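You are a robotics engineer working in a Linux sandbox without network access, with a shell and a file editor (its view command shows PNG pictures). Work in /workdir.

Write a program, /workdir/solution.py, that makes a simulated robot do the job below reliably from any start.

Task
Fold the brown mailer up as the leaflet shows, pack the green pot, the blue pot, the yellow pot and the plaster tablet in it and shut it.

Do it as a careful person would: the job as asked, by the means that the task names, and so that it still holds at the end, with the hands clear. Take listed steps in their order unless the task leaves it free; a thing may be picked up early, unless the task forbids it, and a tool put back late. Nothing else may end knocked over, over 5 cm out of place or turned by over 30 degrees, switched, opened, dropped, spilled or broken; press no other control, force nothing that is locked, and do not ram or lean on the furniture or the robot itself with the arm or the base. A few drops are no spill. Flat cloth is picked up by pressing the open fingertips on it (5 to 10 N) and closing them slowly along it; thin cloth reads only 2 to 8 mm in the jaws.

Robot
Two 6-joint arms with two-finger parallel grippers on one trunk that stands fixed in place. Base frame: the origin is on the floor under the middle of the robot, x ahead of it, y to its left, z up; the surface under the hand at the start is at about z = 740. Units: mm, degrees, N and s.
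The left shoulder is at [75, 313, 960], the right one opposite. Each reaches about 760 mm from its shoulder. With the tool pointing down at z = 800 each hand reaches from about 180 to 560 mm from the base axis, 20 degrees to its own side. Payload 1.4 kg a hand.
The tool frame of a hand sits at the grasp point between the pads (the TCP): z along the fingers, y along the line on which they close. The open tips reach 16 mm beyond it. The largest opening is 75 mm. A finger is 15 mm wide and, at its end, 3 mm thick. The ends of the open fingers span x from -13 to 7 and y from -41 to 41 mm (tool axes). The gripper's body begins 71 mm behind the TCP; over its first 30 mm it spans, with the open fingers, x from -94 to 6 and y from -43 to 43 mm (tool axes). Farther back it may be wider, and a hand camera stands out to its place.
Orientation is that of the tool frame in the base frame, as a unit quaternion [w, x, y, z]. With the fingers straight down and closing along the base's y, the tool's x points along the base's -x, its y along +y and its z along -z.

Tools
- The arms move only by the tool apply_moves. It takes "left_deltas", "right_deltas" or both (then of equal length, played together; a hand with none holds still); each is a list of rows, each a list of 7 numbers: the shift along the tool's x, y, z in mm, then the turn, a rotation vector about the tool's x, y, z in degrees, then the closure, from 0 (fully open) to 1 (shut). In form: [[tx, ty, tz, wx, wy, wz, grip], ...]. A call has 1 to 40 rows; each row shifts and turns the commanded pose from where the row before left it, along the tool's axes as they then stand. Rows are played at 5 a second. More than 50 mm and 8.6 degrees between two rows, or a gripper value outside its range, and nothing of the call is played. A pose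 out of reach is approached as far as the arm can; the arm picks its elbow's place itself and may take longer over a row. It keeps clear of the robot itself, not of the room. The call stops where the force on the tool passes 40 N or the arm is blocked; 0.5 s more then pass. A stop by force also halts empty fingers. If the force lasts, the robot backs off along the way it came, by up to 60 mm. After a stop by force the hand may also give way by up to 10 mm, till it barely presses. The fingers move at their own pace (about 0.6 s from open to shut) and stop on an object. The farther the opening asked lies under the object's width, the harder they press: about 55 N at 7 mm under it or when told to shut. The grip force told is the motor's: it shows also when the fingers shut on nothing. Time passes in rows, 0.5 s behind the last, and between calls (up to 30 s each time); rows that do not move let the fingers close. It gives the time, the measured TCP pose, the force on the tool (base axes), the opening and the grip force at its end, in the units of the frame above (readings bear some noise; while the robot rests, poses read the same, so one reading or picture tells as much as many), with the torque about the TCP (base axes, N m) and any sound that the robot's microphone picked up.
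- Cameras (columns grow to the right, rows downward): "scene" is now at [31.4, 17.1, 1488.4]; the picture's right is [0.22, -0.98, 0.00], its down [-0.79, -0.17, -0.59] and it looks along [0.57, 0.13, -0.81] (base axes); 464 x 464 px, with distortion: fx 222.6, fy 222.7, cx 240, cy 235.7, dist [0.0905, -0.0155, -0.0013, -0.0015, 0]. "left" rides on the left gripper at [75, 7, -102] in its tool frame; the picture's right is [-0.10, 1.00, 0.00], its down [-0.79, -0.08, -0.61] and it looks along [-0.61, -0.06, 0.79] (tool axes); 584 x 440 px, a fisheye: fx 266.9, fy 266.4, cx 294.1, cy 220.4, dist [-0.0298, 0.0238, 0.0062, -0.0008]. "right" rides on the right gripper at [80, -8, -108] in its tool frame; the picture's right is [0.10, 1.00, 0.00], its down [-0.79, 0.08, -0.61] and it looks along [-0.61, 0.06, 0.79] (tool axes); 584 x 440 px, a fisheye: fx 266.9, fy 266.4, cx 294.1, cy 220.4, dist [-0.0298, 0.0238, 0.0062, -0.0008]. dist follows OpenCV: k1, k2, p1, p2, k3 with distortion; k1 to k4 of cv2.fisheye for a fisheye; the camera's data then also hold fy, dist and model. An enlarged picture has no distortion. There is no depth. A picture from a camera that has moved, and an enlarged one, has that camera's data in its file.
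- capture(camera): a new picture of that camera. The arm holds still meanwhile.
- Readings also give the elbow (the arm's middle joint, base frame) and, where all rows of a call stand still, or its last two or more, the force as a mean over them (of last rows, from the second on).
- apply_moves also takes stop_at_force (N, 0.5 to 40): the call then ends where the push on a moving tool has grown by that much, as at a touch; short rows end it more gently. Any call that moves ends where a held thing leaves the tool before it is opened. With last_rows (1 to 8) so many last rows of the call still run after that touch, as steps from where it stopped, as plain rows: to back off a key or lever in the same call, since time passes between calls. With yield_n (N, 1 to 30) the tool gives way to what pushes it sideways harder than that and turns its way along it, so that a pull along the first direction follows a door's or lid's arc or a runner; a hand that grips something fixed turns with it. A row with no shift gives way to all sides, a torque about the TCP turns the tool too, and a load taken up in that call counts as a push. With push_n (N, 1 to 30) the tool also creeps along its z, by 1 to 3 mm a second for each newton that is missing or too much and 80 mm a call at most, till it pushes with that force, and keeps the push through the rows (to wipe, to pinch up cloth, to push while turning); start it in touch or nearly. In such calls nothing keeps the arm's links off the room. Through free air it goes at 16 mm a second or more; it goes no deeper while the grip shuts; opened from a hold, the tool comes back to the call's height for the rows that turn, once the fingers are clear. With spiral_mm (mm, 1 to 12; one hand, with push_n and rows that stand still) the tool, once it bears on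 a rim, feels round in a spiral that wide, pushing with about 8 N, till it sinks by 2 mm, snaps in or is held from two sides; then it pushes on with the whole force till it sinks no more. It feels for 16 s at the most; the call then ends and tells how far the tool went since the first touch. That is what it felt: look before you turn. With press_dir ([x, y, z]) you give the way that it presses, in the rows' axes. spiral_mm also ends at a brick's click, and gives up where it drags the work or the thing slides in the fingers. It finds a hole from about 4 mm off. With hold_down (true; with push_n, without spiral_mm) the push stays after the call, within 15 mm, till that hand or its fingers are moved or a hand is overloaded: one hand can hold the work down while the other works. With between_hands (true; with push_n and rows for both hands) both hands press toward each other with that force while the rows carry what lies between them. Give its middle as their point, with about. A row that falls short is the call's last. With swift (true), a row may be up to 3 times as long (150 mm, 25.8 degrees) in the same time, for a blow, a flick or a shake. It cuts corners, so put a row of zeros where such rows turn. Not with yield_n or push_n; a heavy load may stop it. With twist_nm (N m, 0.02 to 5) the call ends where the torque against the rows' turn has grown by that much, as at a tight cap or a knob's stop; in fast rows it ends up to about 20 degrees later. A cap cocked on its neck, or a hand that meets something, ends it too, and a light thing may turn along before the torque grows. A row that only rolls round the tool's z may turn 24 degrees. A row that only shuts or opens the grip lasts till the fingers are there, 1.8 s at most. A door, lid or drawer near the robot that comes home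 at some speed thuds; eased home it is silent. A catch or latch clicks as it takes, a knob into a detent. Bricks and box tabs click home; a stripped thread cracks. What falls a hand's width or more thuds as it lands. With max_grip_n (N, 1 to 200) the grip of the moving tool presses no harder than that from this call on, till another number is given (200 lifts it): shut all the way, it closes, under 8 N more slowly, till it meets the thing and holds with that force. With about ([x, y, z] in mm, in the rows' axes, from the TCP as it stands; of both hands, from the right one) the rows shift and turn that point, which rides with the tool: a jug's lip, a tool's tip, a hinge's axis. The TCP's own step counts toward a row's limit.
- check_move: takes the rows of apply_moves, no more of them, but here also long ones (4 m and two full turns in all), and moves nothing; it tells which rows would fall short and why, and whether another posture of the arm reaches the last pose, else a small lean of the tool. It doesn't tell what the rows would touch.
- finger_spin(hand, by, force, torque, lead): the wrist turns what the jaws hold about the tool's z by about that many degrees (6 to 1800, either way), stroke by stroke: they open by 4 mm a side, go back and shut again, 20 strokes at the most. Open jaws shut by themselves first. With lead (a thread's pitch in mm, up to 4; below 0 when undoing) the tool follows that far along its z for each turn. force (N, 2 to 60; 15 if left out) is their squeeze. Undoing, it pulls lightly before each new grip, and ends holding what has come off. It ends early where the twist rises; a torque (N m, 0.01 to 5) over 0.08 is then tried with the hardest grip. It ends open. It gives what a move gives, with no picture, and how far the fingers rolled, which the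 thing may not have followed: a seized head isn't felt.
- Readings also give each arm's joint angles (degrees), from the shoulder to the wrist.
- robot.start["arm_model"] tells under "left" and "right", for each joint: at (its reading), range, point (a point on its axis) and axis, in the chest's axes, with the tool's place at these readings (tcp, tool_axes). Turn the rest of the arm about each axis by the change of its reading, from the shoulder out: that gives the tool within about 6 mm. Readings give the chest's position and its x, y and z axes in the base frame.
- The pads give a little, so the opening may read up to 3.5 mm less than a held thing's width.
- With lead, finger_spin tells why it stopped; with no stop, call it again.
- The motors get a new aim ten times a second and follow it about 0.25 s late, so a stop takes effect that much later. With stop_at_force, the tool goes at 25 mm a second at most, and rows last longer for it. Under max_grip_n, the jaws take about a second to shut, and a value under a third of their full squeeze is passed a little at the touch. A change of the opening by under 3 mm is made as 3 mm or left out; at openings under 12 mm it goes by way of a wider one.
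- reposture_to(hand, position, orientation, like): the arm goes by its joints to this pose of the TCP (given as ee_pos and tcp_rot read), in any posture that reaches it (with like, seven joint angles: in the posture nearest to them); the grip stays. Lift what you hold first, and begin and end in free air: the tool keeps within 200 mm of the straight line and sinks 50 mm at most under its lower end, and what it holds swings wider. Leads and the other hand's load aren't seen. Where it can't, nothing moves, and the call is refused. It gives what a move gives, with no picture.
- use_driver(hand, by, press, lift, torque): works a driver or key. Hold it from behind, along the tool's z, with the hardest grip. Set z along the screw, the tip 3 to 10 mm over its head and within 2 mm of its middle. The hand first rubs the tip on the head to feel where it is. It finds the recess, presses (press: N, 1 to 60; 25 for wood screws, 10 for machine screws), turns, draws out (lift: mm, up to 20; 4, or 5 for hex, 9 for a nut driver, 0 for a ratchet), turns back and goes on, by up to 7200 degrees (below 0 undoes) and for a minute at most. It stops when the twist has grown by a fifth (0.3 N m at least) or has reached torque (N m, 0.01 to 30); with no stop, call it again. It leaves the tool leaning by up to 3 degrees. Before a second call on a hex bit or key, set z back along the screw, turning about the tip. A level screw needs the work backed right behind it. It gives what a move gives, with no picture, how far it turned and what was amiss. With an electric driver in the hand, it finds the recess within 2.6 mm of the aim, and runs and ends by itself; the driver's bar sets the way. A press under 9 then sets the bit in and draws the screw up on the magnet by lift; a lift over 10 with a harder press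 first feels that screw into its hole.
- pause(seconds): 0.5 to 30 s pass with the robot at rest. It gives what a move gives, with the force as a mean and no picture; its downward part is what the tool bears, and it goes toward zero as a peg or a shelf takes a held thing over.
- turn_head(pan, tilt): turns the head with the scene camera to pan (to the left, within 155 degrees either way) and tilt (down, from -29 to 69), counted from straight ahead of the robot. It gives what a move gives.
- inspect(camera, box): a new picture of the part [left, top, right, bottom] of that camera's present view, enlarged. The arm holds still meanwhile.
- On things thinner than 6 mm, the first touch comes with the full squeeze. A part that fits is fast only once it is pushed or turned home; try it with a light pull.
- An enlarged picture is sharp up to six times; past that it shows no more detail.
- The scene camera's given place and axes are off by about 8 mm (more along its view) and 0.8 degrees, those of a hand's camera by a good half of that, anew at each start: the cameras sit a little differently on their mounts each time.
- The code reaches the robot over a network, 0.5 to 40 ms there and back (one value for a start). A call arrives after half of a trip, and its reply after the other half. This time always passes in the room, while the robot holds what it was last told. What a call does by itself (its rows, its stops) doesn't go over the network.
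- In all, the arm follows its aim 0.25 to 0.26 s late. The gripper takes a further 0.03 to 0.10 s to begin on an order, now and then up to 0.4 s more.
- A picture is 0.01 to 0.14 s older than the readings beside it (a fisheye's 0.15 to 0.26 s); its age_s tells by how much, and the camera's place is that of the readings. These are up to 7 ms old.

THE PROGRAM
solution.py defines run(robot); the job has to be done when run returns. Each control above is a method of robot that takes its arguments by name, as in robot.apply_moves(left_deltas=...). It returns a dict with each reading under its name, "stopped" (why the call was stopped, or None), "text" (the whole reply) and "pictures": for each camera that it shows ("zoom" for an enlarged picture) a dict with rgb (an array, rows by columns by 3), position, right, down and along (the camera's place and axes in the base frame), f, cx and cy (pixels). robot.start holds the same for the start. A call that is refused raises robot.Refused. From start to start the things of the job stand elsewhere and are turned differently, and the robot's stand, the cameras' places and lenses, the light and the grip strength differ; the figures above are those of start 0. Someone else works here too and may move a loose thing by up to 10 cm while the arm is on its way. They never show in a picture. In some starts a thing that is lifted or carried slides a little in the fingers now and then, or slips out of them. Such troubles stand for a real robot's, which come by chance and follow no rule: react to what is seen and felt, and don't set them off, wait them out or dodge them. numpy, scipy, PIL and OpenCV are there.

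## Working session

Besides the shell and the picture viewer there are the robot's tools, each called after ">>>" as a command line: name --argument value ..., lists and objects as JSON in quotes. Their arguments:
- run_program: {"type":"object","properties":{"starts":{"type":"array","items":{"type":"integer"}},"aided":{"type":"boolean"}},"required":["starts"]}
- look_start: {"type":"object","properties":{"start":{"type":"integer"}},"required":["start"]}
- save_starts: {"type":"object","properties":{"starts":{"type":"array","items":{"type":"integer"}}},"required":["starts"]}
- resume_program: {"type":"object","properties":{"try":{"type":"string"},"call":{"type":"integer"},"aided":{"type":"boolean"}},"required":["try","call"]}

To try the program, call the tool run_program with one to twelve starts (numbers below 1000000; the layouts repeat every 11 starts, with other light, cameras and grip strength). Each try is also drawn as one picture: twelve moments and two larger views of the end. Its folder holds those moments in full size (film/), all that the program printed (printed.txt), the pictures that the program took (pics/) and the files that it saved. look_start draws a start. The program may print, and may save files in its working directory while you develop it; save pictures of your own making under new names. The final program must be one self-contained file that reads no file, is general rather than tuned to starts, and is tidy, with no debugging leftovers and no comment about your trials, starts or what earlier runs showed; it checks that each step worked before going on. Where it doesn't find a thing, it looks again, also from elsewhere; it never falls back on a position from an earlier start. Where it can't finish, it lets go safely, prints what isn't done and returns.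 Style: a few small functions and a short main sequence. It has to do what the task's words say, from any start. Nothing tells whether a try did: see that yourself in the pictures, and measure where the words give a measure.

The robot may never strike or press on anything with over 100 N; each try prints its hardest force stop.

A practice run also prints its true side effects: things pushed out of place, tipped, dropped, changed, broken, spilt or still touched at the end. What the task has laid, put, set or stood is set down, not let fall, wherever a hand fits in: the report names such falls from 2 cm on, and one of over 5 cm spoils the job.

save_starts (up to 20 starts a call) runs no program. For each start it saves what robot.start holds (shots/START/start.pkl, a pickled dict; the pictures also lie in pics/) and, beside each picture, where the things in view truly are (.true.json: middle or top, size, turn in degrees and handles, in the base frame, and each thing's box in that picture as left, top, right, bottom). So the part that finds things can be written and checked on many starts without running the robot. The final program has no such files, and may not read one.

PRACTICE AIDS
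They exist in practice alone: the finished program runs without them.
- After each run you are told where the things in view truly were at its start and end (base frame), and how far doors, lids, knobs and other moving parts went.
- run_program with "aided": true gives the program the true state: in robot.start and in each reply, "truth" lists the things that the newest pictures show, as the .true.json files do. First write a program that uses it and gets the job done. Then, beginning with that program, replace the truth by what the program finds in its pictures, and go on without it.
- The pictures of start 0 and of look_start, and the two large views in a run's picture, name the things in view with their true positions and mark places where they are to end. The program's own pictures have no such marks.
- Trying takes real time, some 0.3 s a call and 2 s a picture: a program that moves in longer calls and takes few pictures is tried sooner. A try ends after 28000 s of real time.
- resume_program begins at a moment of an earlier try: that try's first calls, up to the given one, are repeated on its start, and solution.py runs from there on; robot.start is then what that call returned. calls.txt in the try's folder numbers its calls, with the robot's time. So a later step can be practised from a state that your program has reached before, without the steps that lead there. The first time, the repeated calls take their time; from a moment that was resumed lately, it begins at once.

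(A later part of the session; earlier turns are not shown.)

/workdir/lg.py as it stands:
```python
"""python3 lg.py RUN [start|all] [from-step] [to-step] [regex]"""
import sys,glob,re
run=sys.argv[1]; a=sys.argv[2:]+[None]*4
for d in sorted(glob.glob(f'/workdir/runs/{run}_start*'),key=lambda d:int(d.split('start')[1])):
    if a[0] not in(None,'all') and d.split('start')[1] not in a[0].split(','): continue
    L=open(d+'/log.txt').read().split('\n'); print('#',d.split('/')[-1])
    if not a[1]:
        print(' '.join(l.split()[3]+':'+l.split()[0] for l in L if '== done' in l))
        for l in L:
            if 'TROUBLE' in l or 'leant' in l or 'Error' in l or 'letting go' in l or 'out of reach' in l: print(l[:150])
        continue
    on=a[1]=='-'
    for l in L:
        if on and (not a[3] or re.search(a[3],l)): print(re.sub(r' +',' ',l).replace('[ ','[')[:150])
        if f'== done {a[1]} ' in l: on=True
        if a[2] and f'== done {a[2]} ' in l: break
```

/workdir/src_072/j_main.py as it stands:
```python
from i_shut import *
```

>>> run_program --starts '[0,3,4,5,7,8,9,10]' --aided true

```text
start 0: the program ran to its end; ended at 674 s after 355 calls; force stops 0; side effects: none; picture: runs/075_start0/film.png
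truly, at the start (base frame, mm): brown mailer middle [416.0, 61.0, 741.0], turned -94.0 degrees; green pot middle [593.0, 257.0, 754.0], turned 108.0 degrees; brown mailer inside top [420.0, 60.0, 743.0], turned -94.0 degrees; blue pot middle [528.0, 335.0, 754.0], turned 101.0 degrees; yellow pot middle [586.0, -125.0, 754.0], turned 15.0 degrees; plaster tablet middle [559.0, -211.0, 750.0], turned -95.0 degrees; tall blue weir middle [500.0, -400.0, 784.0], turned -90.0 degrees; middle yellow weir middle [500.0, -440.0, 779.0], turned -90.0 degrees; trap lid middle [388.0, -595.0, 753.0], turned -90.0 degrees; low green weir middle [500.0, -360.0, 774.0], turned -90.0 degrees; trap tank middle [570.0, -609.0, 792.0], turned -90.0 degrees; brown mailer left inner wall middle [428.0, 246.0, 741.0], turned to 0.0 degrees (shut 90.0, open 0.0); brown mailer right inner wall middle [404.0, -125.0, 741.0], turned to 0.0 degrees (shut 90.0, open 0.0); brown mailer left wall top middle [426.0, 218.0, 741.0], turned to 0.0 degrees (shut 90.0, open 0.0); plate middle [680.0, 690.0, 831.0], turned 90.0 degrees; brown mailer left front ear middle [351.0, 186.0, 741.0], turned to -0.0 degrees (shut 90.0, open 0.0)
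truly, at the end (base frame, mm): brown mailer middle [393.0, 26.0, 741.0], turned -97.0 degrees; green pot middle [376.0, -46.0, 757.0], turned 18.0 degrees; brown mailer inside top [397.0, 26.0, 743.0], turned -97.0 degrees; blue pot middle [382.0, -10.0, 757.0], turned 2.0 degrees; yellow pot middle [394.0, 48.0, 761.0], turned 21.0 degrees; plaster tablet middle [391.0, 89.0, 753.0], turned -100.0 degrees; tall blue weir middle [500.0, -400.0, 784.0], turned -90.0 degrees; middle yellow weir middle [500.0, -440.0, 779.0], turned -90.0 degrees; low green weir middle [500.0, -360.0, 774.0], turned -90.0 degrees; trap lid middle [388.0, -595.0, 753.0], turned -90.0 degrees; brown mailer left lid wing middle [407.0, 114.0, 818.0], turned to 101.3 degrees (shut 90.0, open 0.0); brown mailer left wall top middle [405.0, 126.0, 793.0], turned to 83.7 degrees (shut 90.0, open 0.0); brown mailer left outer wall middle [405.0, 129.0, 767.0], turned to 89.5 degrees (shut 90.0, open 0.0); brown mailer left inner wall middle [405.0, 122.0, 769.0], turned to 95.5 degrees (shut 90.0, open 0.0); brown mailer right lid wing middle [386.0, -64.0, 818.0], turned to 95.0 degrees (shut 90.0, open 0.0); brown mailer right wall top middle [382.0, -73.0, 793.0], turned to 81.9 degrees (shut 90.0, open 0.0)
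truly, parts that move: brown mailer left inner wall turns from 90 (shut) to 0 (open) degrees: 0 at the start, 0 to 110.9 on the way, 95.5 at the end; brown mailer right inner wall turns from 90 (shut) to 0 (open) degrees: 0 at the start, 0 to 99.2 on the way, 97.2 at the end; brown mailer left wall top turns from 90 (shut) to 0 (open) degrees: 0 at the start, 0 to 98.7 on the way, 83.7 at the end; brown mailer left front ear turns from 90 (shut) to 0 (open) degrees: -0 at the start, -0 to 172 on the way, 89.4 at the end; brown mailer left outer wall turns from 90 (shut) to 0 (open) degrees: -0 at the start, -1.9 to 90.8 on the way, 89.5 at the end; brown mailer left back ear turns from 90 (shut) to 0 (open) degrees: 0 at the start, -6.3 to 172 on the way, 89.4 at the end; brown mailer left lid wing turns from 90 (shut) to 0 (open) degrees: 0 at the start, -0.3 to 170.5 on the way, 101.3 at the end; brown mailer back wall turns from 90 (shut) to 0 (open) degrees: -0 at the start, -0.1 to 140.4 on the way, 91.5 at the end
last shut fails shut shut

start 3: the program ran to its end; ended at 307 s after 190 calls; force stops 1, the hardest at 40 N; side effects: none; picture: runs/075_start3/film.png
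truly, at the start (base frame, mm): brown mailer middle [546.0, 142.0, 741.0], turned 94.0 degrees; green pot middle [653.0, 344.0, 754.0], turned 71.0 degrees; brown mailer inside top [542.0, 142.0, 743.0], turned 94.0 degrees; blue pot middle [538.0, 375.0, 754.0], turned 69.0 degrees; yellow pot middle [485.0, -148.0, 754.0], turned -66.0 degrees; plaster tablet middle [590.0, -258.0, 750.0], turned 106.0 degrees; brown mailer right lid wing middle [391.0, 241.0, 741.0], turned to 0.0 degrees (shut 90.0, open 0.0); brown mailer tuck flap middle [330.0, 126.0, 741.0], turned to -0.0 degrees (shut 90.0, open 0.0); brown mailer lid middle [399.0, 131.0, 741.0], turned to -0.0 degrees (shut 90.0, open 0.0); trap lid middle [438.0, -595.0, 753.0], turned -90.0 degrees; middle yellow weir middle [550.0, -440.0, 779.0], turned -90.0 degrees; brown mailer right back ear middle [465.0, 257.0, 741.0], turned to 0.0 degrees (shut 90.0, open 0.0); tall blue weir middle [550.0, -400.0, 784.0], turned -90.0 degrees; brown mailer back wall middle [472.0, 136.0, 741.0], turned to -0.0 degrees (shut 90.0, open 0.0); low green weir middle [550.0, -360.0, 774.0], turned -90.0 degrees; brown mailer right outer wall middle [537.0, 270.0, 741.0], turned to -0.0 degrees (shut 90.0, open 0.0)
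truly, at the end (base frame, mm): brown mailer middle [443.0, 50.0, 742.0], turned -106.0 degrees; green pot middle [343.0, 363.0, 754.0], turned 80.0 degrees; brown mailer inside top [447.0, 49.0, 743.0], turned -106.0 degrees; blue pot middle [408.0, 342.0, 754.0], turned 57.0 degrees; yellow pot middle [513.0, -266.0, 754.0], turned -81.0 degrees; plaster tablet middle [590.0, -258.0, 750.0], turned 106.0 degrees; tall blue weir middle [550.0, -400.0, 784.0], turned -90.0 degrees; middle yellow weir middle [550.0, -440.0, 779.0], turned -90.0 degrees; low green weir middle [550.0, -360.0, 774.0], turned -90.0 degrees; brown mailer left front ear middle [407.0, 187.0, 742.0], turned to 0.2 degrees (shut 90.0, open 0.0); trap lid middle [438.0, -595.0, 753.0], turned -90.0 degrees; brown mailer left inner wall middle [496.0, 229.0, 742.0], turned to -0.0 degrees (shut 90.0, open 0.0); brown mailer left wall top middle [488.0, 202.0, 742.0], turned to 0.5 degrees (shut 90.0, open 0.0); brown mailer right inner wall middle [391.0, -128.0, 742.0], turned to 0.0 degrees (shut 90.0, open 0.0); brown mailer left outer wall middle [480.0, 174.0, 742.0], turned to 0.1 degrees (shut 90.0, open 0.0); brown mailer right wall top middle [399.0, -101.0, 742.0], turned to 0.0 degrees (shut 90.0, open 0.0)
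truly, parts that move: brown mailer right lid wing turns from 90 (shut) to 0 (open) degrees: 0 at the start, 0 to 0.3 on the way, 0.3 at the end; brown mailer tuck flap turns from 90 (shut) to 0 (open) degrees: -0 at the start, -0 to 0.2 on the way, 0.2 at the end; brown mailer lid turns from 90 (shut) to 0 (open) degrees: -0 at the start, -0 to 0.2 on the way, 0.2 at the end; brown mailer right back ear turns from 90 (shut) to 0 (open) degrees: 0 at the start, 0 to 0.6 on the way, 0.6 at the end; brown mailer back wall turns from 90 (shut) to 0 (open) degrees: -0 at the start, -0.1 to 4 on the way, -0.1 at the end; brown mailer right outer wall turns from 90 (shut) to 0 (open) degrees: -0 at the start, -0 to 0.6 on the way, 0.6 at the end; brown mailer right inner wall turns from 90 (shut) to 0 (open) degrees: 0 at the start, 0 to 0.1 on the way, 0 at the end; brown mailer right wall top turns from 90 (shut) to 0 (open) degrees: 0 at the start, 0 to 0.1 on the way, 0 at the end
last walls fails walls walls

start 4: the program ran to its end; ended at 580 s after 310 calls; force stops 0; side effects: none; picture: runs/075_start4/film.png
truly, at the start (base frame, mm): brown mailer middle [490.0, 81.0, 741.0], turned -116.0 degrees; green pot middle [663.0, 235.0, 754.0], turned -34.0 degrees; brown mailer inside top [494.0, 79.0, 743.0], turned -116.0 degrees; blue pot middle [499.0, 378.0, 754.0], turned 138.0 degrees; yellow pot middle [496.0, -136.0, 754.0], turned -46.0 degrees; plaster tablet middle [512.0, -251.0, 750.0], turned 88.0 degrees; brown mailer front wall middle [424.0, 114.0, 741.0], turned to 0.0 degrees (shut 90.0, open 0.0); brown mailer left front ear middle [479.0, 222.0, 741.0], turned to -0.0 degrees (shut 90.0, open 0.0); brown mailer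 right front ear middle [371.0, 5.0, 741.0], turned to -0.0 degrees (shut 90.0, open 0.0); brown mailer left outer wall middle [548.0, 196.0, 741.0], turned to -0.0 degrees (shut 90.0, open 0.0); brown mailer left wall top middle [560.0, 222.0, 741.0], turned to 0.0 degrees (shut 90.0, open 0.0); trap lid middle [488.0, -545.0, 753.0], turned -90.0 degrees; brown mailer left inner wall middle [573.0, 247.0, 741.0], turned to 0.0 degrees (shut 90.0, open 0.0); brown mailer right outer wall middle [433.0, -34.0, 741.0], turned to -0.0 degrees (shut 90.0, open 0.0); brown mailer back wall middle [557.0, 48.0, 741.0], turned to -0.0 degrees (shut 90.0, open 0.0); brown mailer left back ear middle [609.0, 157.0, 741.0], turned to 0.0 degrees (shut 90.0, open 0.0)
truly, at the end (base frame, mm): brown mailer middle [465.0, 35.0, 741.0], turned -89.0 degrees; green pot middle [465.0, -37.0, 757.0], turned -116.0 degrees; brown mailer inside top [469.0, 35.0, 743.0], turned -89.0 degrees; blue pot middle [463.0, 1.0, 757.0], turned 54.0 degrees; yellow pot middle [463.0, 49.0, 757.0], turned 14.0 degrees; plaster tablet middle [455.0, 91.0, 753.0], turned 88.0 degrees; brown mailer left wall top middle [464.0, 136.0, 793.0], turned to 82.8 degrees (shut 90.0, open 0.0); brown mailer lid middle [516.0, 36.0, 840.0], turned to -1.5 degrees (shut 90.0, open 0.0); brown mailer left inner wall middle [464.0, 132.0, 769.0], turned to 96.3 degrees (shut 90.0, open 0.0); brown mailer left front ear middle [436.0, 135.0, 766.0], turned to 89.4 degrees (shut 90.0, open 0.0); brown mailer left outer wall middle [464.0, 139.0, 767.0], turned to 89.5 degrees (shut 90.0, open 0.0); brown mailer front wall middle [416.0, 35.0, 767.0], turned to 89.4 degrees (shut 90.0, open 0.0); brown mailer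 left lid wing middle [515.0, 146.0, 840.0], turned to -0.2 degrees (shut 90.0, open 0.0); brown mailer left back ear middle [492.0, 136.0, 766.0], turned to 89.4 degrees (shut 90.0, open 0.0); brown mailer back wall middle [514.0, 36.0, 767.0], turned to 89.4 degrees (shut 90.0, open 0.0); brown mailer tuck flap middle [519.0, 36.0, 909.0], turned to 0.3 degrees (shut 90.0, open 0.0)
truly, parts that move: brown mailer front wall turns from 90 (shut) to 0 (open) degrees: 0 at the start, 0 to 92.4 on the way, 89.4 at the end; brown mailer left front ear turns from 90 (shut) to 0 (open) degrees: -0 at the start, -0 to 172 on the way, 89.4 at the end; brown mailer right front ear turns from 90 (shut) to 0 (open) degrees: -0 at the start, -0.7 to 172 on the way, 89.4 at the end; brown mailer left outer wall turns from 90 (shut) to 0 (open) degrees: -0 at the start, -2 to 91.1 on the way, 89.5 at the end; brown mailer left wall top turns from 90 (shut) to 0 (open) degrees: 0 at the start, 0 to 98.7 on the way, 82.8 at the end; brown mailer left inner wall turns from 90 (shut) to 0 (open) degrees: 0 at the start, 0 to 103.7 on the way, 96.3 at the end; brown mailer right outer wall turns from 90 (shut) to 0 (open) degrees: -0 at the start, -0 to 90.8 on the way, 89.5 at the end; brown mailer back wall turns from 90 (shut) to 0 (open) degrees: -0 at the start, -0 to 140.4 on the way, 89.4 at the end
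last tablet fails rollL tablet tablet

start 5: the program ran to its end; ended at 694 s after 368 calls; force stops 0; side effects: none; picture: runs/075_start5/film.png
truly, at the start (base frame, mm): brown mailer middle [441.0, -25.0, 741.0], turned -90.0 degrees; green pot middle [515.0, 218.0, 754.0], turned 84.0 degrees; brown mailer inside top [445.0, -25.0, 743.0], turned -90.0 degrees; blue pot middle [615.0, 246.0, 754.0], turned -45.0 degrees; yellow pot middle [630.0, -264.0, 754.0], turned -81.0 degrees; plaster tablet middle [435.0, -302.0, 750.0], turned -66.0 degrees; trap lid middle [438.0, -645.0, 753.0], turned -90.0 degrees; tall blue weir middle [550.0, -450.0, 784.0], turned -90.0 degrees; middle yellow weir middle [550.0, -490.0, 779.0], turned -90.0 degrees; low green weir middle [550.0, -410.0, 774.0], turned -90.0 degrees; brown mailer right inner wall middle [440.0, -211.0, 741.0], turned to 0.0 degrees (shut 90.0, open 0.0); brown mailer right wall top middle [440.0, -183.0, 741.0], turned to 0.0 degrees (shut 90.0, open 0.0); brown mailer right front ear middle [367.0, -146.0, 741.0], turned to -0.0 degrees (shut 90.0, open 0.0); brown mailer left inner wall middle [441.0, 160.0, 741.0], turned to 0.0 degrees (shut 90.0, open 0.0); brown mailer right outer wall middle [441.0, -154.0, 741.0], turned to -0.0 degrees (shut 90.0, open 0.0); brown mailer left wall top middle [441.0, 132.0, 741.0], turned to 0.0 degrees (shut 90.0, open 0.0)
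truly, at the end (base frame, mm): brown mailer middle [387.0, -17.0, 741.0], turned -96.0 degrees; green pot middle [378.0, -92.0, 757.0], turned 47.0 degrees; brown mailer inside top [391.0, -17.0, 743.0], turned -96.0 degrees; blue pot middle [379.0, -56.0, 757.0], turned -115.0 degrees; yellow pot middle [384.0, -2.0, 757.0], turned -6.0 degrees; plaster tablet middle [392.0, 47.0, 753.0], turned 77.0 degrees; tall blue weir middle [550.0, -450.0, 784.0], turned -90.0 degrees; low green weir middle [550.0, -410.0, 774.0], turned -90.0 degrees; middle yellow weir middle [550.0, -490.0, 779.0], turned -90.0 degrees; brown mailer right lid wing middle [382.0, -106.0, 817.0], turned to 97.7 degrees (shut 90.0, open 0.0); brown mailer right wall top middle [377.0, -117.0, 793.0], turned to 81.5 degrees (shut 90.0, open 0.0); brown mailer right outer wall middle [377.0, -120.0, 767.0], turned to 89.5 degrees (shut 90.0, open 0.0); brown mailer right front ear middle [349.0, -114.0, 766.0], turned to 89.4 degrees (shut 90.0, open 0.0); brown mailer right inner wall middle [378.0, -113.0, 769.0], turned to 97.6 degrees (shut 90.0, open 0.0); trap lid middle [438.0, -645.0, 753.0], turned -90.0 degrees; brown mailer tuck flap middle [353.0, -14.0, 857.0], turned to 68.8 degrees (shut 90.0, open 0.0)
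truly, parts that move: brown mailer right inner wall turns from 90 (shut) to 0 (open) degrees: 0 at the start, 0 to 106.2 on the way, 97.6 at the end; brown mailer right wall top turns from 90 (shut) to 0 (open) degrees: 0 at the start, 0 to 98.3 on the way, 81.5 at the end; brown mailer right front ear turns from 90 (shut) to 0 (open) degrees: -0 at the start, -0 to 172 on the way, 89.4 at the end; brown mailer left inner wall turns from 90 (shut) to 0 (open) degrees: 0 at the start, 0 to 109 on the way, 87.2 at the end; brown mailer right outer wall turns from 90 (shut) to 0 (open) degrees: -0 at the start, -0.1 to 90.8 on the way, 89.5 at the end; brown mailer left wall top turns from 90 (shut) to 0 (open) degrees: 0 at the start, 0 to 98.7 on the way, 92 at the end; brown mailer left front ear turns from 90 (shut) to 0 (open) degrees: -0 at the start, -0 to 172 on the way, 89.4 at the end; brown mailer left outer wall turns from 90 (shut) to 0 (open) degrees: -0 at the start, -1.9 to 90.8 on the way, 89.4 at the end
last shut fails walls shut shut

start 7: the program ran to its end; ended at 513 s after 272 calls; force stops 0; side effects: none; picture: runs/075_start7/film.png
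truly, at the start (base frame, mm): brown mailer middle [482.0, 59.0, 741.0], turned 135.0 degrees; green pot middle [510.0, 243.0, 754.0], turned 5.0 degrees; brown mailer inside top [479.0, 57.0, 743.0], turned 135.0 degrees; blue pot middle [625.0, 227.0, 754.0], turned -115.0 degrees; yellow pot middle [387.0, -287.0, 754.0], turned 50.0 degrees; plaster tablet middle [548.0, -275.0, 750.0], turned -179.0 degrees; brown mailer tuck flap middle [329.0, -95.0, 741.0], turned to -0.0 degrees (shut 90.0, open 0.0); brown mailer lid middle [378.0, -46.0, 741.0], turned to -0.0 degrees (shut 90.0, open 0.0); brown mailer right lid wing middle [299.0, 31.0, 741.0], turned to 0.0 degrees (shut 90.0, open 0.0); brown mailer back wall middle [429.0, 6.0, 741.0], turned to -0.0 degrees (shut 90.0, open 0.0); brown mailer left lid wing middle [456.0, -123.0, 741.0], turned to 0.0 degrees (shut 90.0, open 0.0); brown mailer right back ear middle [344.0, 92.0, 741.0], turned to 0.0 degrees (shut 90.0, open 0.0); brown mailer left back ear middle [516.0, -78.0, 741.0], turned to 0.0 degrees (shut 90.0, open 0.0); brown mailer right outer wall middle [390.0, 150.0, 741.0], turned to -0.0 degrees (shut 90.0, open 0.0); brown mailer right wall top middle [369.0, 170.0, 741.0], turned to 0.0 degrees (shut 90.0, open 0.0); brown mailer right inner wall middle [349.0, 190.0, 741.0], turned to 0.0 degrees (shut 90.0, open 0.0)
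truly, at the end (base frame, mm): brown mailer middle [449.0, -45.0, 741.0], turned -94.0 degrees; green pot middle [510.0, 243.0, 754.0], turned 5.0 degrees; brown mailer inside top [453.0, -45.0, 743.0], turned -94.0 degrees; blue pot middle [625.0, 227.0, 754.0], turned -115.0 degrees; yellow pot middle [395.0, -384.0, 754.0], turned 32.0 degrees; plaster tablet middle [548.0, -275.0, 750.0], turned -179.0 degrees; low green weir middle [550.0, -460.0, 774.0], turned -90.0 degrees; tall blue weir middle [550.0, -500.0, 784.0], turned -90.0 degrees; brown mailer right lid wing middle [494.0, -158.0, 841.0], turned to -0.1 degrees (shut 90.0, open 0.0); brown mailer right wall top middle [443.0, -145.0, 793.0], turned to 82.7 degrees (shut 90.0, open 0.0); middle yellow weir middle [550.0, -540.0, 779.0], turned -90.0 degrees; brown mailer right outer wall middle [443.0, -148.0, 767.0], turned to 89.5 degrees (shut 90.0, open 0.0); brown mailer right inner wall middle [443.0, -141.0, 769.0], turned to 96.4 degrees (shut 90.0, open 0.0); brown mailer left wall top middle [458.0, 91.0, 784.0], turned to 26.9 degrees (shut 90.0, open 0.0); trap lid middle [438.0, -695.0, 753.0], turned -90.0 degrees; brown mailer left inner wall middle [456.0, 71.0, 801.0], turned to 69.5 degrees (shut 90.0, open 0.0)
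truly, parts that move: brown mailer tuck flap turns from 90 (shut) to 0 (open) degrees: -0 at the start, -0.6 to 1.3 on the way, -0.6 at the end; brown mailer lid turns from 90 (shut) to 0 (open) degrees: -0 at the start, -1.4 to 13.9 on the way, -1.2 at the end; brown mailer right lid wing turns from 90 (shut) to 0 (open) degrees: 0 at the start, -0.1 to 1.4 on the way, -0.1 at the end; brown mailer back wall turns from 90 (shut) to 0 (open) degrees: -0 at the start, -0.1 to 140.3 on the way, 89.2 at the end; brown mailer left lid wing turns from 90 (shut) to 0 (open) degrees: 0 at the start, -1.2 to 1.4 on the way, -1.2 at the end; brown mailer right back ear turns from 90 (shut) to 0 (open) degrees: 0 at the start, 0 to 172 on the way, 89.5 at the end; brown mailer left back ear turns from 90 (shut) to 0 (open) degrees: 0 at the start, -5.8 to 172 on the way, 89.8 at the end; brown mailer right outer wall turns from 90 (shut) to 0 (open) degrees: -0 at the start, -0 to 92 on the way, 89.5 at the end
last rollL fails walls rollL rollL

start 8: the program ran to its end; ended at 652 s after 340 calls; force stops 0; side effects: none; picture: runs/075_start8/film.png
truly, at the start (base frame, mm): brown mailer middle [362.0, 94.0, 741.0], turned -127.0 degrees; green pot middle [274.0, 293.0, 754.0], turned 148.0 degrees; brown mailer inside top [365.0, 92.0, 743.0], turned -127.0 degrees; blue pot middle [394.0, 297.0, 754.0], turned 88.0 degrees; yellow pot middle [589.0, -264.0, 754.0], turned 10.0 degrees; plaster tablet middle [337.0, -213.0, 750.0], turned 156.0 degrees; brown mailer right wall top middle [267.0, -33.0, 741.0], turned to 0.0 degrees (shut 90.0, open 0.0); brown mailer right inner wall middle [251.0, -55.0, 741.0], turned to 0.0 degrees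 (shut 90.0, open 0.0); brown mailer right outer wall middle [285.0, -9.0, 741.0], turned to -0.0 degrees (shut 90.0, open 0.0); brown mailer right back ear middle [348.0, -47.0, 741.0], turned to 0.0 degrees (shut 90.0, open 0.0); brown mailer right front ear middle [231.0, 41.0, 741.0], turned to -0.0 degrees (shut 90.0, open 0.0); brown mailer left front ear middle [375.0, 235.0, 741.0], turned to -0.0 degrees (shut 90.0, open 0.0); brown mailer right lid wing middle [415.0, -83.0, 741.0], turned to 0.0 degrees (shut 90.0, open 0.0); brown mailer front wall middle [302.0, 138.0, 741.0], turned to 0.0 degrees (shut 90.0, open 0.0); brown mailer back wall middle [422.0, 50.0, 741.0], turned to -0.0 degrees (shut 90.0, open 0.0); brown mailer left outer wall middle [439.0, 198.0, 741.0], turned to -0.0 degrees (shut 90.0, open 0.0)
truly, at the end (base frame, mm): brown mailer middle [403.0, 15.0, 741.0], turned -102.0 degrees; green pot middle [378.0, -56.0, 757.0], turned -32.0 degrees; brown mailer inside top [407.0, 14.0, 743.0], turned -102.0 degrees; blue pot middle [388.0, -19.0, 757.0], turned -1.0 degrees; yellow pot middle [396.0, 31.0, 757.0], turned 81.0 degrees; plaster tablet middle [407.0, 77.0, 753.0], turned -106.0 degrees; tall blue weir middle [450.0, -400.0, 784.0], turned -90.0 degrees; middle yellow weir middle [450.0, -440.0, 779.0], turned -90.0 degrees; low green weir middle [450.0, -360.0, 774.0], turned -90.0 degrees; trap lid middle [338.0, -595.0, 753.0], turned -90.0 degrees; brown mailer left lid wing middle [424.0, 101.0, 818.0], turned to 100.2 degrees (shut 90.0, open 0.0); brown mailer left wall top middle [424.0, 113.0, 793.0], turned to 84.7 degrees (shut 90.0, open 0.0); brown mailer left outer wall middle [424.0, 116.0, 767.0], turned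 to 89.5 degrees (shut 90.0, open 0.0); trap tank middle [520.0, -609.0, 792.0], turned -90.0 degrees; brown mailer left inner wall middle [423.0, 109.0, 768.0], turned to 94.5 degrees (shut 90.0, open 0.0); brown mailer right lid wing middle [386.0, -75.0, 817.0], turned to 91.7 degrees (shut 90.0, open 0.0)
truly, parts that move: brown mailer right wall top turns from 90 (shut) to 0 (open) degrees: 0 at the start, 0 to 98.3 on the way, 84.4 at the end; brown mailer right inner wall turns from 90 (shut) to 0 (open) degrees: 0 at the start, 0 to 110.7 on the way, 94.7 at the end; brown mailer right outer wall turns from 90 (shut) to 0 (open) degrees: -0 at the start, -0 to 90.8 on the way, 89.5 at the end; brown mailer right back ear turns from 90 (shut) to 0 (open) degrees: 0 at the start, 0 to 172 on the way, 89.4 at the end; brown mailer right front ear turns from 90 (shut) to 0 (open) degrees: -0 at the start, -0.7 to 172 on the way, 89.4 at the end; brown mailer left front ear turns from 90 (shut) to 0 (open) degrees: -0 at the start, -0 to 172 on the way, 89.4 at the end; brown mailer right lid wing turns from 90 (shut) to 0 (open) degrees: 0 at the start, -0.1 to 168.6 on the way, 91.7 at the end; brown mailer front wall turns from 90 (shut) to 0 (open) degrees: 0 at the start, 0 to 92.4 on the way, 89.6 at the end
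last shut fails shut shut

start 9: the program ran to its end; ended at 695 s after 354 calls; force stops 0; side effects: none; picture: runs/075_start9/film.png
truly, at the start (base frame, mm): brown mailer middle [374.0, 130.0, 741.0], turned -73.0 degrees; green pot middle [277.0, 379.0, 754.0], turned 16.0 degrees; brown mailer inside top [378.0, 131.0, 743.0], turned -73.0 degrees; blue pot middle [415.0, 406.0, 754.0], turned 127.0 degrees; yellow pot middle [312.0, -234.0, 754.0], turned 88.0 degrees; plaster tablet middle [337.0, -110.0, 750.0], turned -118.0 degrees; brown mailer right front ear middle [339.0, -7.0, 741.0], turned to -0.0 degrees (shut 90.0, open 0.0); brown mailer front wall middle [303.0, 109.0, 741.0], turned to 0.0 degrees (shut 90.0, open 0.0); brown mailer right outer wall middle [411.0, 6.0, 741.0], turned to -0.0 degrees (shut 90.0, open 0.0); brown mailer right wall top middle [419.0, -21.0, 741.0], turned to 0.0 degrees (shut 90.0, open 0.0); brown mailer right inner wall middle [427.0, -48.0, 741.0], turned to 0.0 degrees (shut 90.0, open 0.0); brown mailer left wall top middle [329.0, 281.0, 741.0], turned to 0.0 degrees (shut 90.0, open 0.0); brown mailer left outer wall middle [337.0, 254.0, 741.0], turned to -0.0 degrees (shut 90.0, open 0.0); brown mailer left front ear middle [269.0, 225.0, 741.0], turned to -0.0 degrees (shut 90.0, open 0.0); brown mailer left inner wall middle [321.0, 308.0, 741.0], turned to 0.0 degrees (shut 90.0, open 0.0); brown mailer left back ear middle [409.0, 267.0, 741.0], turned to 0.0 degrees (shut 90.0, open 0.0)
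truly, at the end (base frame, mm): brown mailer middle [398.0, 15.0, 741.0], turned -97.0 degrees; green pot middle [382.0, -51.0, 757.0], turned -148.0 degrees; brown mailer inside top [402.0, 15.0, 743.0], turned -97.0 degrees; blue pot middle [392.0, -16.0, 757.0], turned 16.0 degrees; yellow pot middle [393.0, 31.0, 757.0], turned 107.0 degrees; plaster tablet middle [398.0, 74.0, 753.0], turned -100.0 degrees; middle yellow weir middle [450.0, -390.0, 779.0], turned -90.0 degrees; tall blue weir middle [450.0, -350.0, 784.0], turned -90.0 degrees; trap lid middle [338.0, -545.0, 753.0], turned -90.0 degrees; low green weir middle [450.0, -312.0, 774.0], turned -90.0 degrees; brown mailer left wall top middle [410.0, 115.0, 792.0], turned to 94.9 degrees (shut 90.0, open 0.0); trap tank middle [520.0, -559.0, 792.0], turned -90.0 degrees; brown mailer left front ear middle [382.0, 118.0, 766.0], turned to 89.4 degrees (shut 90.0, open 0.0); brown mailer left outer wall middle [411.0, 118.0, 767.0], turned to 89.5 degrees (shut 90.0, open 0.0); brown mailer left inner wall middle [410.0, 111.0, 767.0], turned to 84.3 degrees (shut 90.0, open 0.0); brown mailer left lid wing middle [410.0, 107.0, 772.0], turned to 88.7 degrees (shut 90.0, open 0.0)
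truly, parts that move: brown mailer right front ear turns from 90 (shut) to 0 (open) degrees: -0 at the start, -0 to 172 on the way, 89.4 at the end; brown mailer front wall turns from 90 (shut) to 0 (open) degrees: 0 at the start, 0 to 92.4 on the way, 89 at the end; brown mailer right outer wall turns from 90 (shut) to 0 (open) degrees: -0 at the start, -0 to 90.9 on the way, 89.5 at the end; brown mailer right wall top turns from 90 (shut) to 0 (open) degrees: 0 at the start, 0 to 82.2 on the way, 81.4 at the end; brown mailer right inner wall turns from 90 (shut) to 0 (open) degrees: 0 at the start, 0 to 109.2 on the way, 97.7 at the end; brown mailer left wall top turns from 90 (shut) to 0 (open) degrees: 0 at the start, 0 to 97.8 on the way, 94.9 at the end; brown mailer left outer wall turns from 90 (shut) to 0 (open) degrees: -0 at the start, -1.8 to 90.5 on the way, 89.5 at the end; brown mailer left front ear turns from 90 (shut) to 0 (open) degrees: -0 at the start, -0 to 172 on the way, 89.4 at the end
all done
last shut fails walls

start 10: the program ran to its end; ended at 291 s after 185 calls; force stops 1, the hardest at 40 N; side effects: none; picture: runs/075_start10/film.png
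truly, at the start (base frame, mm): brown mailer middle [557.0, -10.0, 741.0], turned 61.0 degrees; green pot middle [452.0, 253.0, 754.0], turned 21.0 degrees; brown mailer inside top [553.0, -8.0, 743.0], turned 61.0 degrees; blue pot middle [337.0, 216.0, 754.0], turned 168.0 degrees; yellow pot middle [463.0, -281.0, 754.0], turned 83.0 degrees; plaster tablet middle [375.0, -225.0, 750.0], turned -108.0 degrees; tall blue weir middle [500.0, -500.0, 784.0], turned -90.0 degrees; middle yellow weir middle [500.0, -540.0, 779.0], turned -90.0 degrees; brown mailer tuck flap middle [367.0, 95.0, 741.0], turned to -0.0 degrees (shut 90.0, open 0.0); low green weir middle [500.0, -460.0, 774.0], turned -90.0 degrees; trap lid middle [388.0, -695.0, 753.0], turned -90.0 degrees; brown mailer lid middle [428.0, 61.0, 741.0], turned to -0.0 degrees (shut 90.0, open 0.0); brown mailer right lid wing middle [481.0, 158.0, 741.0], turned to 0.0 degrees (shut 90.0, open 0.0); brown mailer left lid wing middle [374.0, -35.0, 741.0], turned to 0.0 degrees (shut 90.0, open 0.0); brown mailer back wall middle [492.0, 26.0, 741.0], turned to -0.0 degrees (shut 90.0, open 0.0); brown mailer right back ear middle [552.0, 131.0, 741.0], turned to 0.0 degrees (shut 90.0, open 0.0)
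truly, at the end (base frame, mm): brown mailer middle [413.0, -36.0, 742.0], turned -99.0 degrees; green pot middle [452.0, 253.0, 754.0], turned 21.0 degrees; brown mailer inside top [417.0, -36.0, 743.0], turned -99.0 degrees; blue pot middle [340.0, 283.0, 754.0], turned -121.0 degrees; yellow pot middle [525.0, -366.0, 754.0], turned 71.0 degrees; plaster tablet middle [375.0, -373.0, 750.0], turned 166.0 degrees; brown mailer front wall middle [339.0, -25.0, 742.0], turned to 0.0 degrees (shut 90.0, open 0.0); brown mailer left front ear middle [359.0, 95.0, 742.0], turned to 0.1 degrees (shut 90.0, open 0.0); brown mailer left outer wall middle [432.0, 92.0, 742.0], turned to 0.0 degrees (shut 90.0, open 0.0); brown mailer left wall top middle [436.0, 120.0, 742.0], turned to 0.1 degrees (shut 90.0, open 0.0); brown mailer left inner wall middle [440.0, 148.0, 742.0], turned to 0.1 degrees (shut 90.0, open 0.0); brown mailer left back ear middle [503.0, 73.0, 742.0], turned to 0.7 degrees (shut 90.0, open 0.0); brown mailer back wall middle [487.0, -47.0, 742.0], turned to -0.0 degrees (shut 90.0, open 0.0); brown mailer right front ear middle [323.0, -144.0, 742.0], turned to 0.0 degrees (shut 90.0, open 0.0); brown mailer right outer wall middle [394.0, -163.0, 742.0], turned to 0.1 degrees (shut 90.0, open 0.0); brown mailer left lid wing middle [576.0, 51.0, 742.0], turned to 0.1 degrees (shut 90.0, open 0.0)
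truly, parts that move: brown mailer tuck flap turns from 90 (shut) to 0 (open) degrees: -0 at the start, -0 to 0.1 on the way, 0 at the end; brown mailer lid turns from 90 (shut) to 0 (open) degrees: -0 at the start, -0 to 0.2 on the way, 0.2 at the end; brown mailer right lid wing turns from 90 (shut) to 0 (open) degrees: 0 at the start, 0 to 0.3 on the way, 0.3 at the end; brown mailer left lid wing turns from 90 (shut) to 0 (open) degrees: 0 at the start, 0 to 0.1 on the way, 0.1 at the end; brown mailer back wall turns from 90 (shut) to 0 (open) degrees: -0 at the start, -0 to -0 on the way, -0 at the end; brown mailer right back ear turns from 90 (shut) to 0 (open) degrees: 0 at the start, 0 to 0.2 on the way, 0.2 at the end; brown mailer left inner wall turns from 90 (shut) to 0 (open) degrees: 0 at the start, 0 to 0.1 on the way, 0.1 at the end; brown mailer left wall top turns from 90 (shut) to 0 (open) degrees: 0 at the start, 0 to 0.1 on the way, 0.1 at the end
last walls fails clear walls walls
```

```bash
cd /workdir; python3 lg.py 075 | grep -v PRINT
```

```text
# 075_start0
survey:31@65 clear:61@105 walls:102@194 earsR:121@229 side:133@253 earsL:162@313 rollR:183@357 rollL:198@388 straight:212@411 green:230@442 blue:247@470 yellow:279@522 tablet:296@554 straight2:298@555 wing:316@593
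276@516   ! the right forearm leant on something, up to 5 N 
346@670 TROUBLE shut the lid is not shut
351@671 TROUBLE shut a place is out of reach
# 075_start3
survey:31@64 clear:74@126
89@148 TROUBLE walls stopped in row 4 (right hand): the force on the tool passed its limit at 40 N (the reading
182@289 TROUBLE walls stopped in row 9 (left hand): the arm was blocked (hand on something outside); the command
# 075_start4
survey:31@64 clear:61@108 walls:102@196 earsR:121@232 side:133@256 earsL:162@315 rollR:184@361 rollL:224@439 straight:238@462 green:255@491 blue:272@520 yellow:289@549
197@387 TROUBLE rollL the left tab did not click
286@544   ! the right forearm leant on something, up to 5 N 
304@578 TROUBLE tablet a place is out of reach
307@578 TROUBLE tablet a place is out of reach
# 075_start5
survey:31@65 clear:61@104 walls:113@210 earsR:132@245 side:144@269 earsL:173@328 rollR:196@374 rollL:211@406 straight:225@430 green:243@458 blue:260@487 yellow:277@518 tablet:295@550 straight2:309@575 wing:327@612
80@132   ! left hand out of reach, approached as far as the arm can row 7 (row 7: the arm would meet the other arm; short by 3.0 mm and 0.0 degrees)
80@132 TROUBLE walls the arms were in each other's way
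82@135   ! left hand out of reach, approached as far as the arm can row 9 (row 9: the arm would meet the other arm; short by 15.0 mm and 0.0 degrees)
274@512   ! the right forearm leant on something, up to 4 N 
275@514   ! the right forearm leant on something, up to 4 N 
357@688 TROUBLE shut the lid is not shut
363@690 TROUBLE shut a place is out of reach
# 075_start7
survey:31@66 clear:48@86 walls:148@268 earsR:167@303 side:179@327 earsL:208@387 rollR:229@431
116@186 TROUBLE walls stopped in row 9 (left hand): the arm was blocked (hand on something outside); the command
237@450 TROUBLE rollL stopped in row 15 (left hand): the held thing left the tool; the commanded pose is now the
264@500 TROUBLE rollL the left tab did not click
# 075_start8
survey:31@66 clear:61@103 walls:102@193 earsR:121@228 side:133@252 earsL:162@313 rollR:184@357 rollL:199@389 straight:213@411 green:230@443 blue:247@472 yellow:264@502 tablet:281@532 straight2:283@533 wing:301@571
261@497   ! the right forearm leant on something, up to 5 N 
331@648 TROUBLE shut the lid is not shut
336@650 TROUBLE shut a place is out of reach
# 075_start9
survey:31@66 clear:61@110 walls:121@242 earsR:140@277 side:152@301 earsL:181@360 rollR:203@404 rollL:219@437 straight:233@459 green:251@490 blue:268@519 yellow:285@547 tablet:303@578 straight2:305@579 wing:323@617 shut:354@694
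89@160 TROUBLE walls stopped in row 9 (left hand): the arm was blocked (hand on something outside); the command
265@513   ! the left forearm leant on something, up to 4 N 
# 075_start10
survey:31@66 clear:120@193
38@70 TROUBLE clear the blue pot is not where it was
152@238 TROUBLE walls stopped in row 4 (left hand): the force on the tool passed its limit at 40 N (the readings
178@282   ! left hand out of reach, approached as far as the arm can row 12 (row 12: the arm would meet the other arm; short by 15.0 mm and 5.0 degree
178@282 TROUBLE walls the arms were in each other's way
180@282   ! left hand out of reach, approached as far as the arm can row 1 (row 1: the arm would meet the other arm; short by 2.0 mm and 6.0 degrees)
181@283   ! left hand out of reach, approached as far as the arm can row 1 (row 1: the arm would meet the other arm; short by 2.0 mm and 6.0 degrees)
```

```bash
cd /workdir && ls && wc -l src/*.py && cat main_dev.py hook.py lg.py
```

```text
__pycache__
all_scene.png
cal3.pkl
calib.pkl
camfit.pkl
camfit2.pkl
clear.py
d1.txt
d2.txt
dev.py
dry.py
dry2.py
exp_front.py
guard.pkl
hook.py
kin.py
last_backup.pkl
last_caught.pkl
last_clickL.pkl
last_clickR.pkl
last_earsL.pkl
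last_earsR.pkl
last_earsR2.pkl
last_flap.pkl
last_half.pkl
last_leftup.pkl
last_over.pkl
last_packed.pkl
last_pinchB.pkl
last_pinched.pkl
last_preR.pkl
last_rails.pkl
last_rightup.pkl
last_rollL.pkl
last_rollR.pkl
last_rolled.pkl
last_rolled2.pkl
last_rolledL.pkl
last_seatedR.pkl
last_shut.pkl
last_straight.pkl
last_top.pkl
last_touch.pkl
last_up.pkl
last_vgrip.pkl
last_walls.pkl
last_wingR.pkl
last_wings.pkl
lg.py
lib.py
log.pkl
m.png
m2.png
main_dev.py
model.py
mont.py
old_state_walls.pkl
pics
rect.py
runs
s2.py
shots
showlog.py
solution.py
src
src_072
start0
state_backup.pkl
state_caught.pkl
state_clickL.pkl
state_clickR.pkl
state_earsL.pkl
state_earsR.pkl
state_earsR2.pkl
state_flap.pkl
state_flat.pkl
state_half.pkl
state_leftup.pkl
state_over.pkl
state_packed.pkl
state_pinchB.pkl
state_pinched.pkl
state_preR.pkl
state_rails.pkl
state_rightup.pkl
state_rollL.pkl
state_rollR.pkl
state_rolled.pkl
state_rolled2.pkl
state_rolledL.pkl
state_seatedR.pkl
state_shut.pkl
state_straight.pkl
state_top.pkl
state_touch.pkl
state_up.pkl
state_vgrip.pkl
state_walls.pkl
state_wingR.pkl
state_wings.pkl
steps.py
stiff.pkl
t1.py
t10.py
t11.py
t12.py
t13.py
t14.py
t15.py
t16.py
t17.py
t18.py
t19.py
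t2.py
t3.py
t4.py
t5.py
t6.py
t7.py
t8.py
t9.py
x_lift.py
   79 src/a_geom.py
  162 src/b_card.py
  150 src/c_see.py
   99 src/d_arm.py
   91 src/e_find.py
  214 src/f_move.py
  269 src/g_lay.py
  280 src/h_fold.py
  143 src/i_shut.py
   74 src/j_main.py
 1561 total
import sys; sys.path.insert(0,'/workdir')
import hook,traceback
from hook import *
KEYS='survey clear walls earsR side earsL rollR rollL straight green blue yellow tablet straight2 wing shut'.split()
def shots(rig):
    try: rig.from_head(grid(rig.mailer.pose.p,220,220).reshape(-1,3))
    except Exception: pass
def run(robot):
    rig,done=begin(robot,True); fails=[]
    J.print=lambda *a:log('PRINT',str(a)[:200])
    for name,(what,step,hinges) in list(zip(KEYS,STEPS))[KEYS.index(done)+1 if done else 0:]:
        def f(rig):
            if fails.count(name)>=2: raise SystemExit
            try: step(rig)
            except Trouble as e: fails.append(name); log('TROUBLE',name,str(e)[:90]); shots(rig); raise
        try:
            if not attempt(rig,what,f,hinges): break
        except SystemExit: break
        except Exception: log(traceback.format_exc()); print(traceback.format_exc()[-400:]); break
        checkpoint(rig,name)
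    else: print('all done')
    print('last',name,'fails',*fails)
"""Development wrapper: logs truth beside estimates, saves states and the data of each look."""
import sys,pickle,glob,os,io,re; sys.path.insert(0,'/workdir/src')
import j_main as J, f_move as F, g_lay as G
from j_main import *
np.set_printoptions(precision=1,suppress=True,linewidth=220)
TN={n:'brown mailer '+{'front':'front wall','back':'back wall','flap':'tuck flap'}.get(n,n.replace('outer','outer wall').replace('inner','inner wall').replace('top','wall top').replace('wing','lid wing')) for n in HINGES}
short=lambda n:n.replace('left ','L').replace('right ','R').replace('front ear','fe').replace('back ear','be').replace('outer','out').replace('inner','in').replace('front','F').replace('back','B')
class Spy:
    def __init__(s,robot,n=0): s.r=robot; s.n=n; s.start=robot.start; s.Refused=robot.Refused; s.truth={}; s.t=robot.start['clock']
    def __getattr__(s,name):
        def f(**k):
            r=getattr(s.r,name)(**k); s.n+=name!='check_move'; s.t=r.get('clock',s.t)
            if name in('capture','inspect'): s.truth.update({t['name']:t for t in r.get('truth',[])})
            for k in r:
                if 'leant' in k or 'out of reach' in k or k=='heard': log('  !',k,str(r[k])[:110])
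            return r
        return f
LOG=[]; SPY=None; SAVE=True
def log(*a):
    s=io.StringIO(); print(f'{SPY.n}@{SPY.t:.0f}',*a,file=s); LOG.append(s.getvalue())
    with open('log.txt','a') as f: f.write(s.getvalue())
def truth_of(T):
    t=T.get('brown mailer'); return (on_table(*t['centre'][:2],t['yaw']) if t else None),{n:T[TN[n]]['now'] for n in HINGES if TN[n] in T and 'now' in T[TN[n]]}
look0,settle0=Rig.look,F.settle; VIEWS=[]
def settle1(views,m,doubt):
    r=settle0(views,m,doubt); VIEWS.append(([(v.lens,v.pose,v.spheres) for v in views],m,doubt,r)); return r
F.settle=settle1
def look1(rig,hand=None,expect=None,doubt=None):
    SPY.truth={}; VIEWS.clear()
    try: return look0(rig,hand,expect,doubt)
    finally:
        if VIEWS:
            m,q=max((v[3] for v in VIEWS),key=lambda r:r[1]); tp,ta=truth_of(SPY.truth)
            if SAVE: pickle.dump((VIEWS[0],tp,ta,getattr(rig,'gauge',None)),open(f'look{SPY.n:04d}.pkl','wb'))
            e=(getattr(rig,'gauge',Pose())@m.pose).minus(tp)[[0,1,5]] if tp else ''
            log('look',sys._getframe(1).f_code.co_name,hand.h[0] if hand else '-',f'q{q:.2f}'+'*'*(len(VIEWS)>1),np.round([*m.pose.p[:2],yaw_of(m.pose)]).astype(int),'err',e,' '.join(f'{short(n)}{a:.0f}'+(f'/{ta[n]:.0f}' if n in ta and abs(ta[n]-a)>3 else '' if n in ta else '?') for n,a in m.angles.items() if abs(a)>4 or abs(ta.get(n,0))>4))
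Rig.look=look1
SEEN={}
def changes(rig):
    ta=truth_of({t['name']:t for t in rig.reply.get('truth',[])})[1]; out=[]
    for n,a in ta.items():
        if abs(a-SEEN.get(n,0))>1.9: out.append(f'{short(n)}{a:.0f}'); SEEN[n]=a
    return ' '.join(out)
move0=Rig.move
def move1(rig,ways,step=15,slow=1,**o):
    f=sys._getframe(1)
    while f.f_code.co_name in('go','travel','move1','let_go','home'): f=f.f_back
    try: move0(rig,ways,step,slow,**o)
    finally:
        for hand in ways:
            M=rig.mailer.pose; want=hand.mirror*M.inv()(hand.aim.pose(hand.aim.tip)); T={t['name']:t for t in rig.reply.get('truth',[])}
            log('  .',f.f_code.co_name,f.f_lineno,hand.h[0],np.round(want).astype(int),'off',np.round(hand.tip()-want).astype(int),f'w{hand.width():.1f}','F',round(np.linalg.norm(rig.reply[hand.h+'_ft_force'])),changes(rig))
Rig.move=move1
cal0=G.calibrate
def cal1(arms,blank,S):
    r=cal0(arms,blank,S); rig=arms[L].rig; tp=truth_of(SPY.truth)[0]
    if tp: rig.gauge=tp@r[0].inv()
    log('cal',len(S),round(r[2].cost),r[0].minus(tp)[[0,1,5]] if tp else '',r[1].p,*[(a.error,(a.told_mount.inv()@a.mount).p) for a in arms.values()]); return r
G.calibrate=cal1
def checkpoint(rig,name):
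    rig.wait(.5); r,rig.robot=rig.robot,None; rep=rig.reply; rig.reply={k:v for k,v in rep.items() if k!='pictures'}
    if SAVE: pickle.dump((rig,SPY.n,name),open(f'state_{name}.pkl','wb'))
    rig.robot=r; log('== done',name,time.strftime('%X'))
def begin(robot,resume=None):
    global SPY
    if robot.start['clock']>0 and resume:
        for f in sorted(glob.glob('/workdir/runs/*/state_*.pkl'))[::-1]:
            rig,n,name=pickle.load(open(f,'rb'))
            if abs(rig.reply['clock']-robot.start['clock'])<.25 and np.allclose(rig.reply['left_ee_pos'],robot.start['left_ee_pos'],atol=1.5):
                SPY=rig.robot=Spy(robot,n); log('resumed',f); return rig,name
        raise SystemExit('no state')
    SPY=Spy(robot); return Rig(SPY),None
"""python3 lg.py RUN [start|all] [from-step] [to-step] [regex]"""
import sys,glob,re
run=sys.argv[1]; a=sys.argv[2:]+[None]*4
for d in sorted(glob.glob(f'/workdir/runs/{run}_start*'),key=lambda d:int(d.split('start')[1])):
    if a[0] not in(None,'all') and d.split('start')[1] not in a[0].split(','): continue
    L=open(d+'/log.txt').read().split('\n'); print('#',d.split('/')[-1])
    if not a[1]:
        print(' '.join(l.split()[3]+':'+l.split()[0] for l in L if '== done' in l))
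        for l in L:
            if 'TROUBLE' in l or 'leant' in l or 'Error' in l or 'letting go' in l or 'out of reach' in l: print(l[:150])
        continue
    on=a[1]=='-'
    for l in L:
        if on and (not a[3] or re.search(a[3],l)): print(re.sub(r' +',' ',l).replace('[ ','[')[:150])
        if f'== done {a[1]} ' in l: on=True
        if a[2] and f'== done {a[2]} ' in l: break
```

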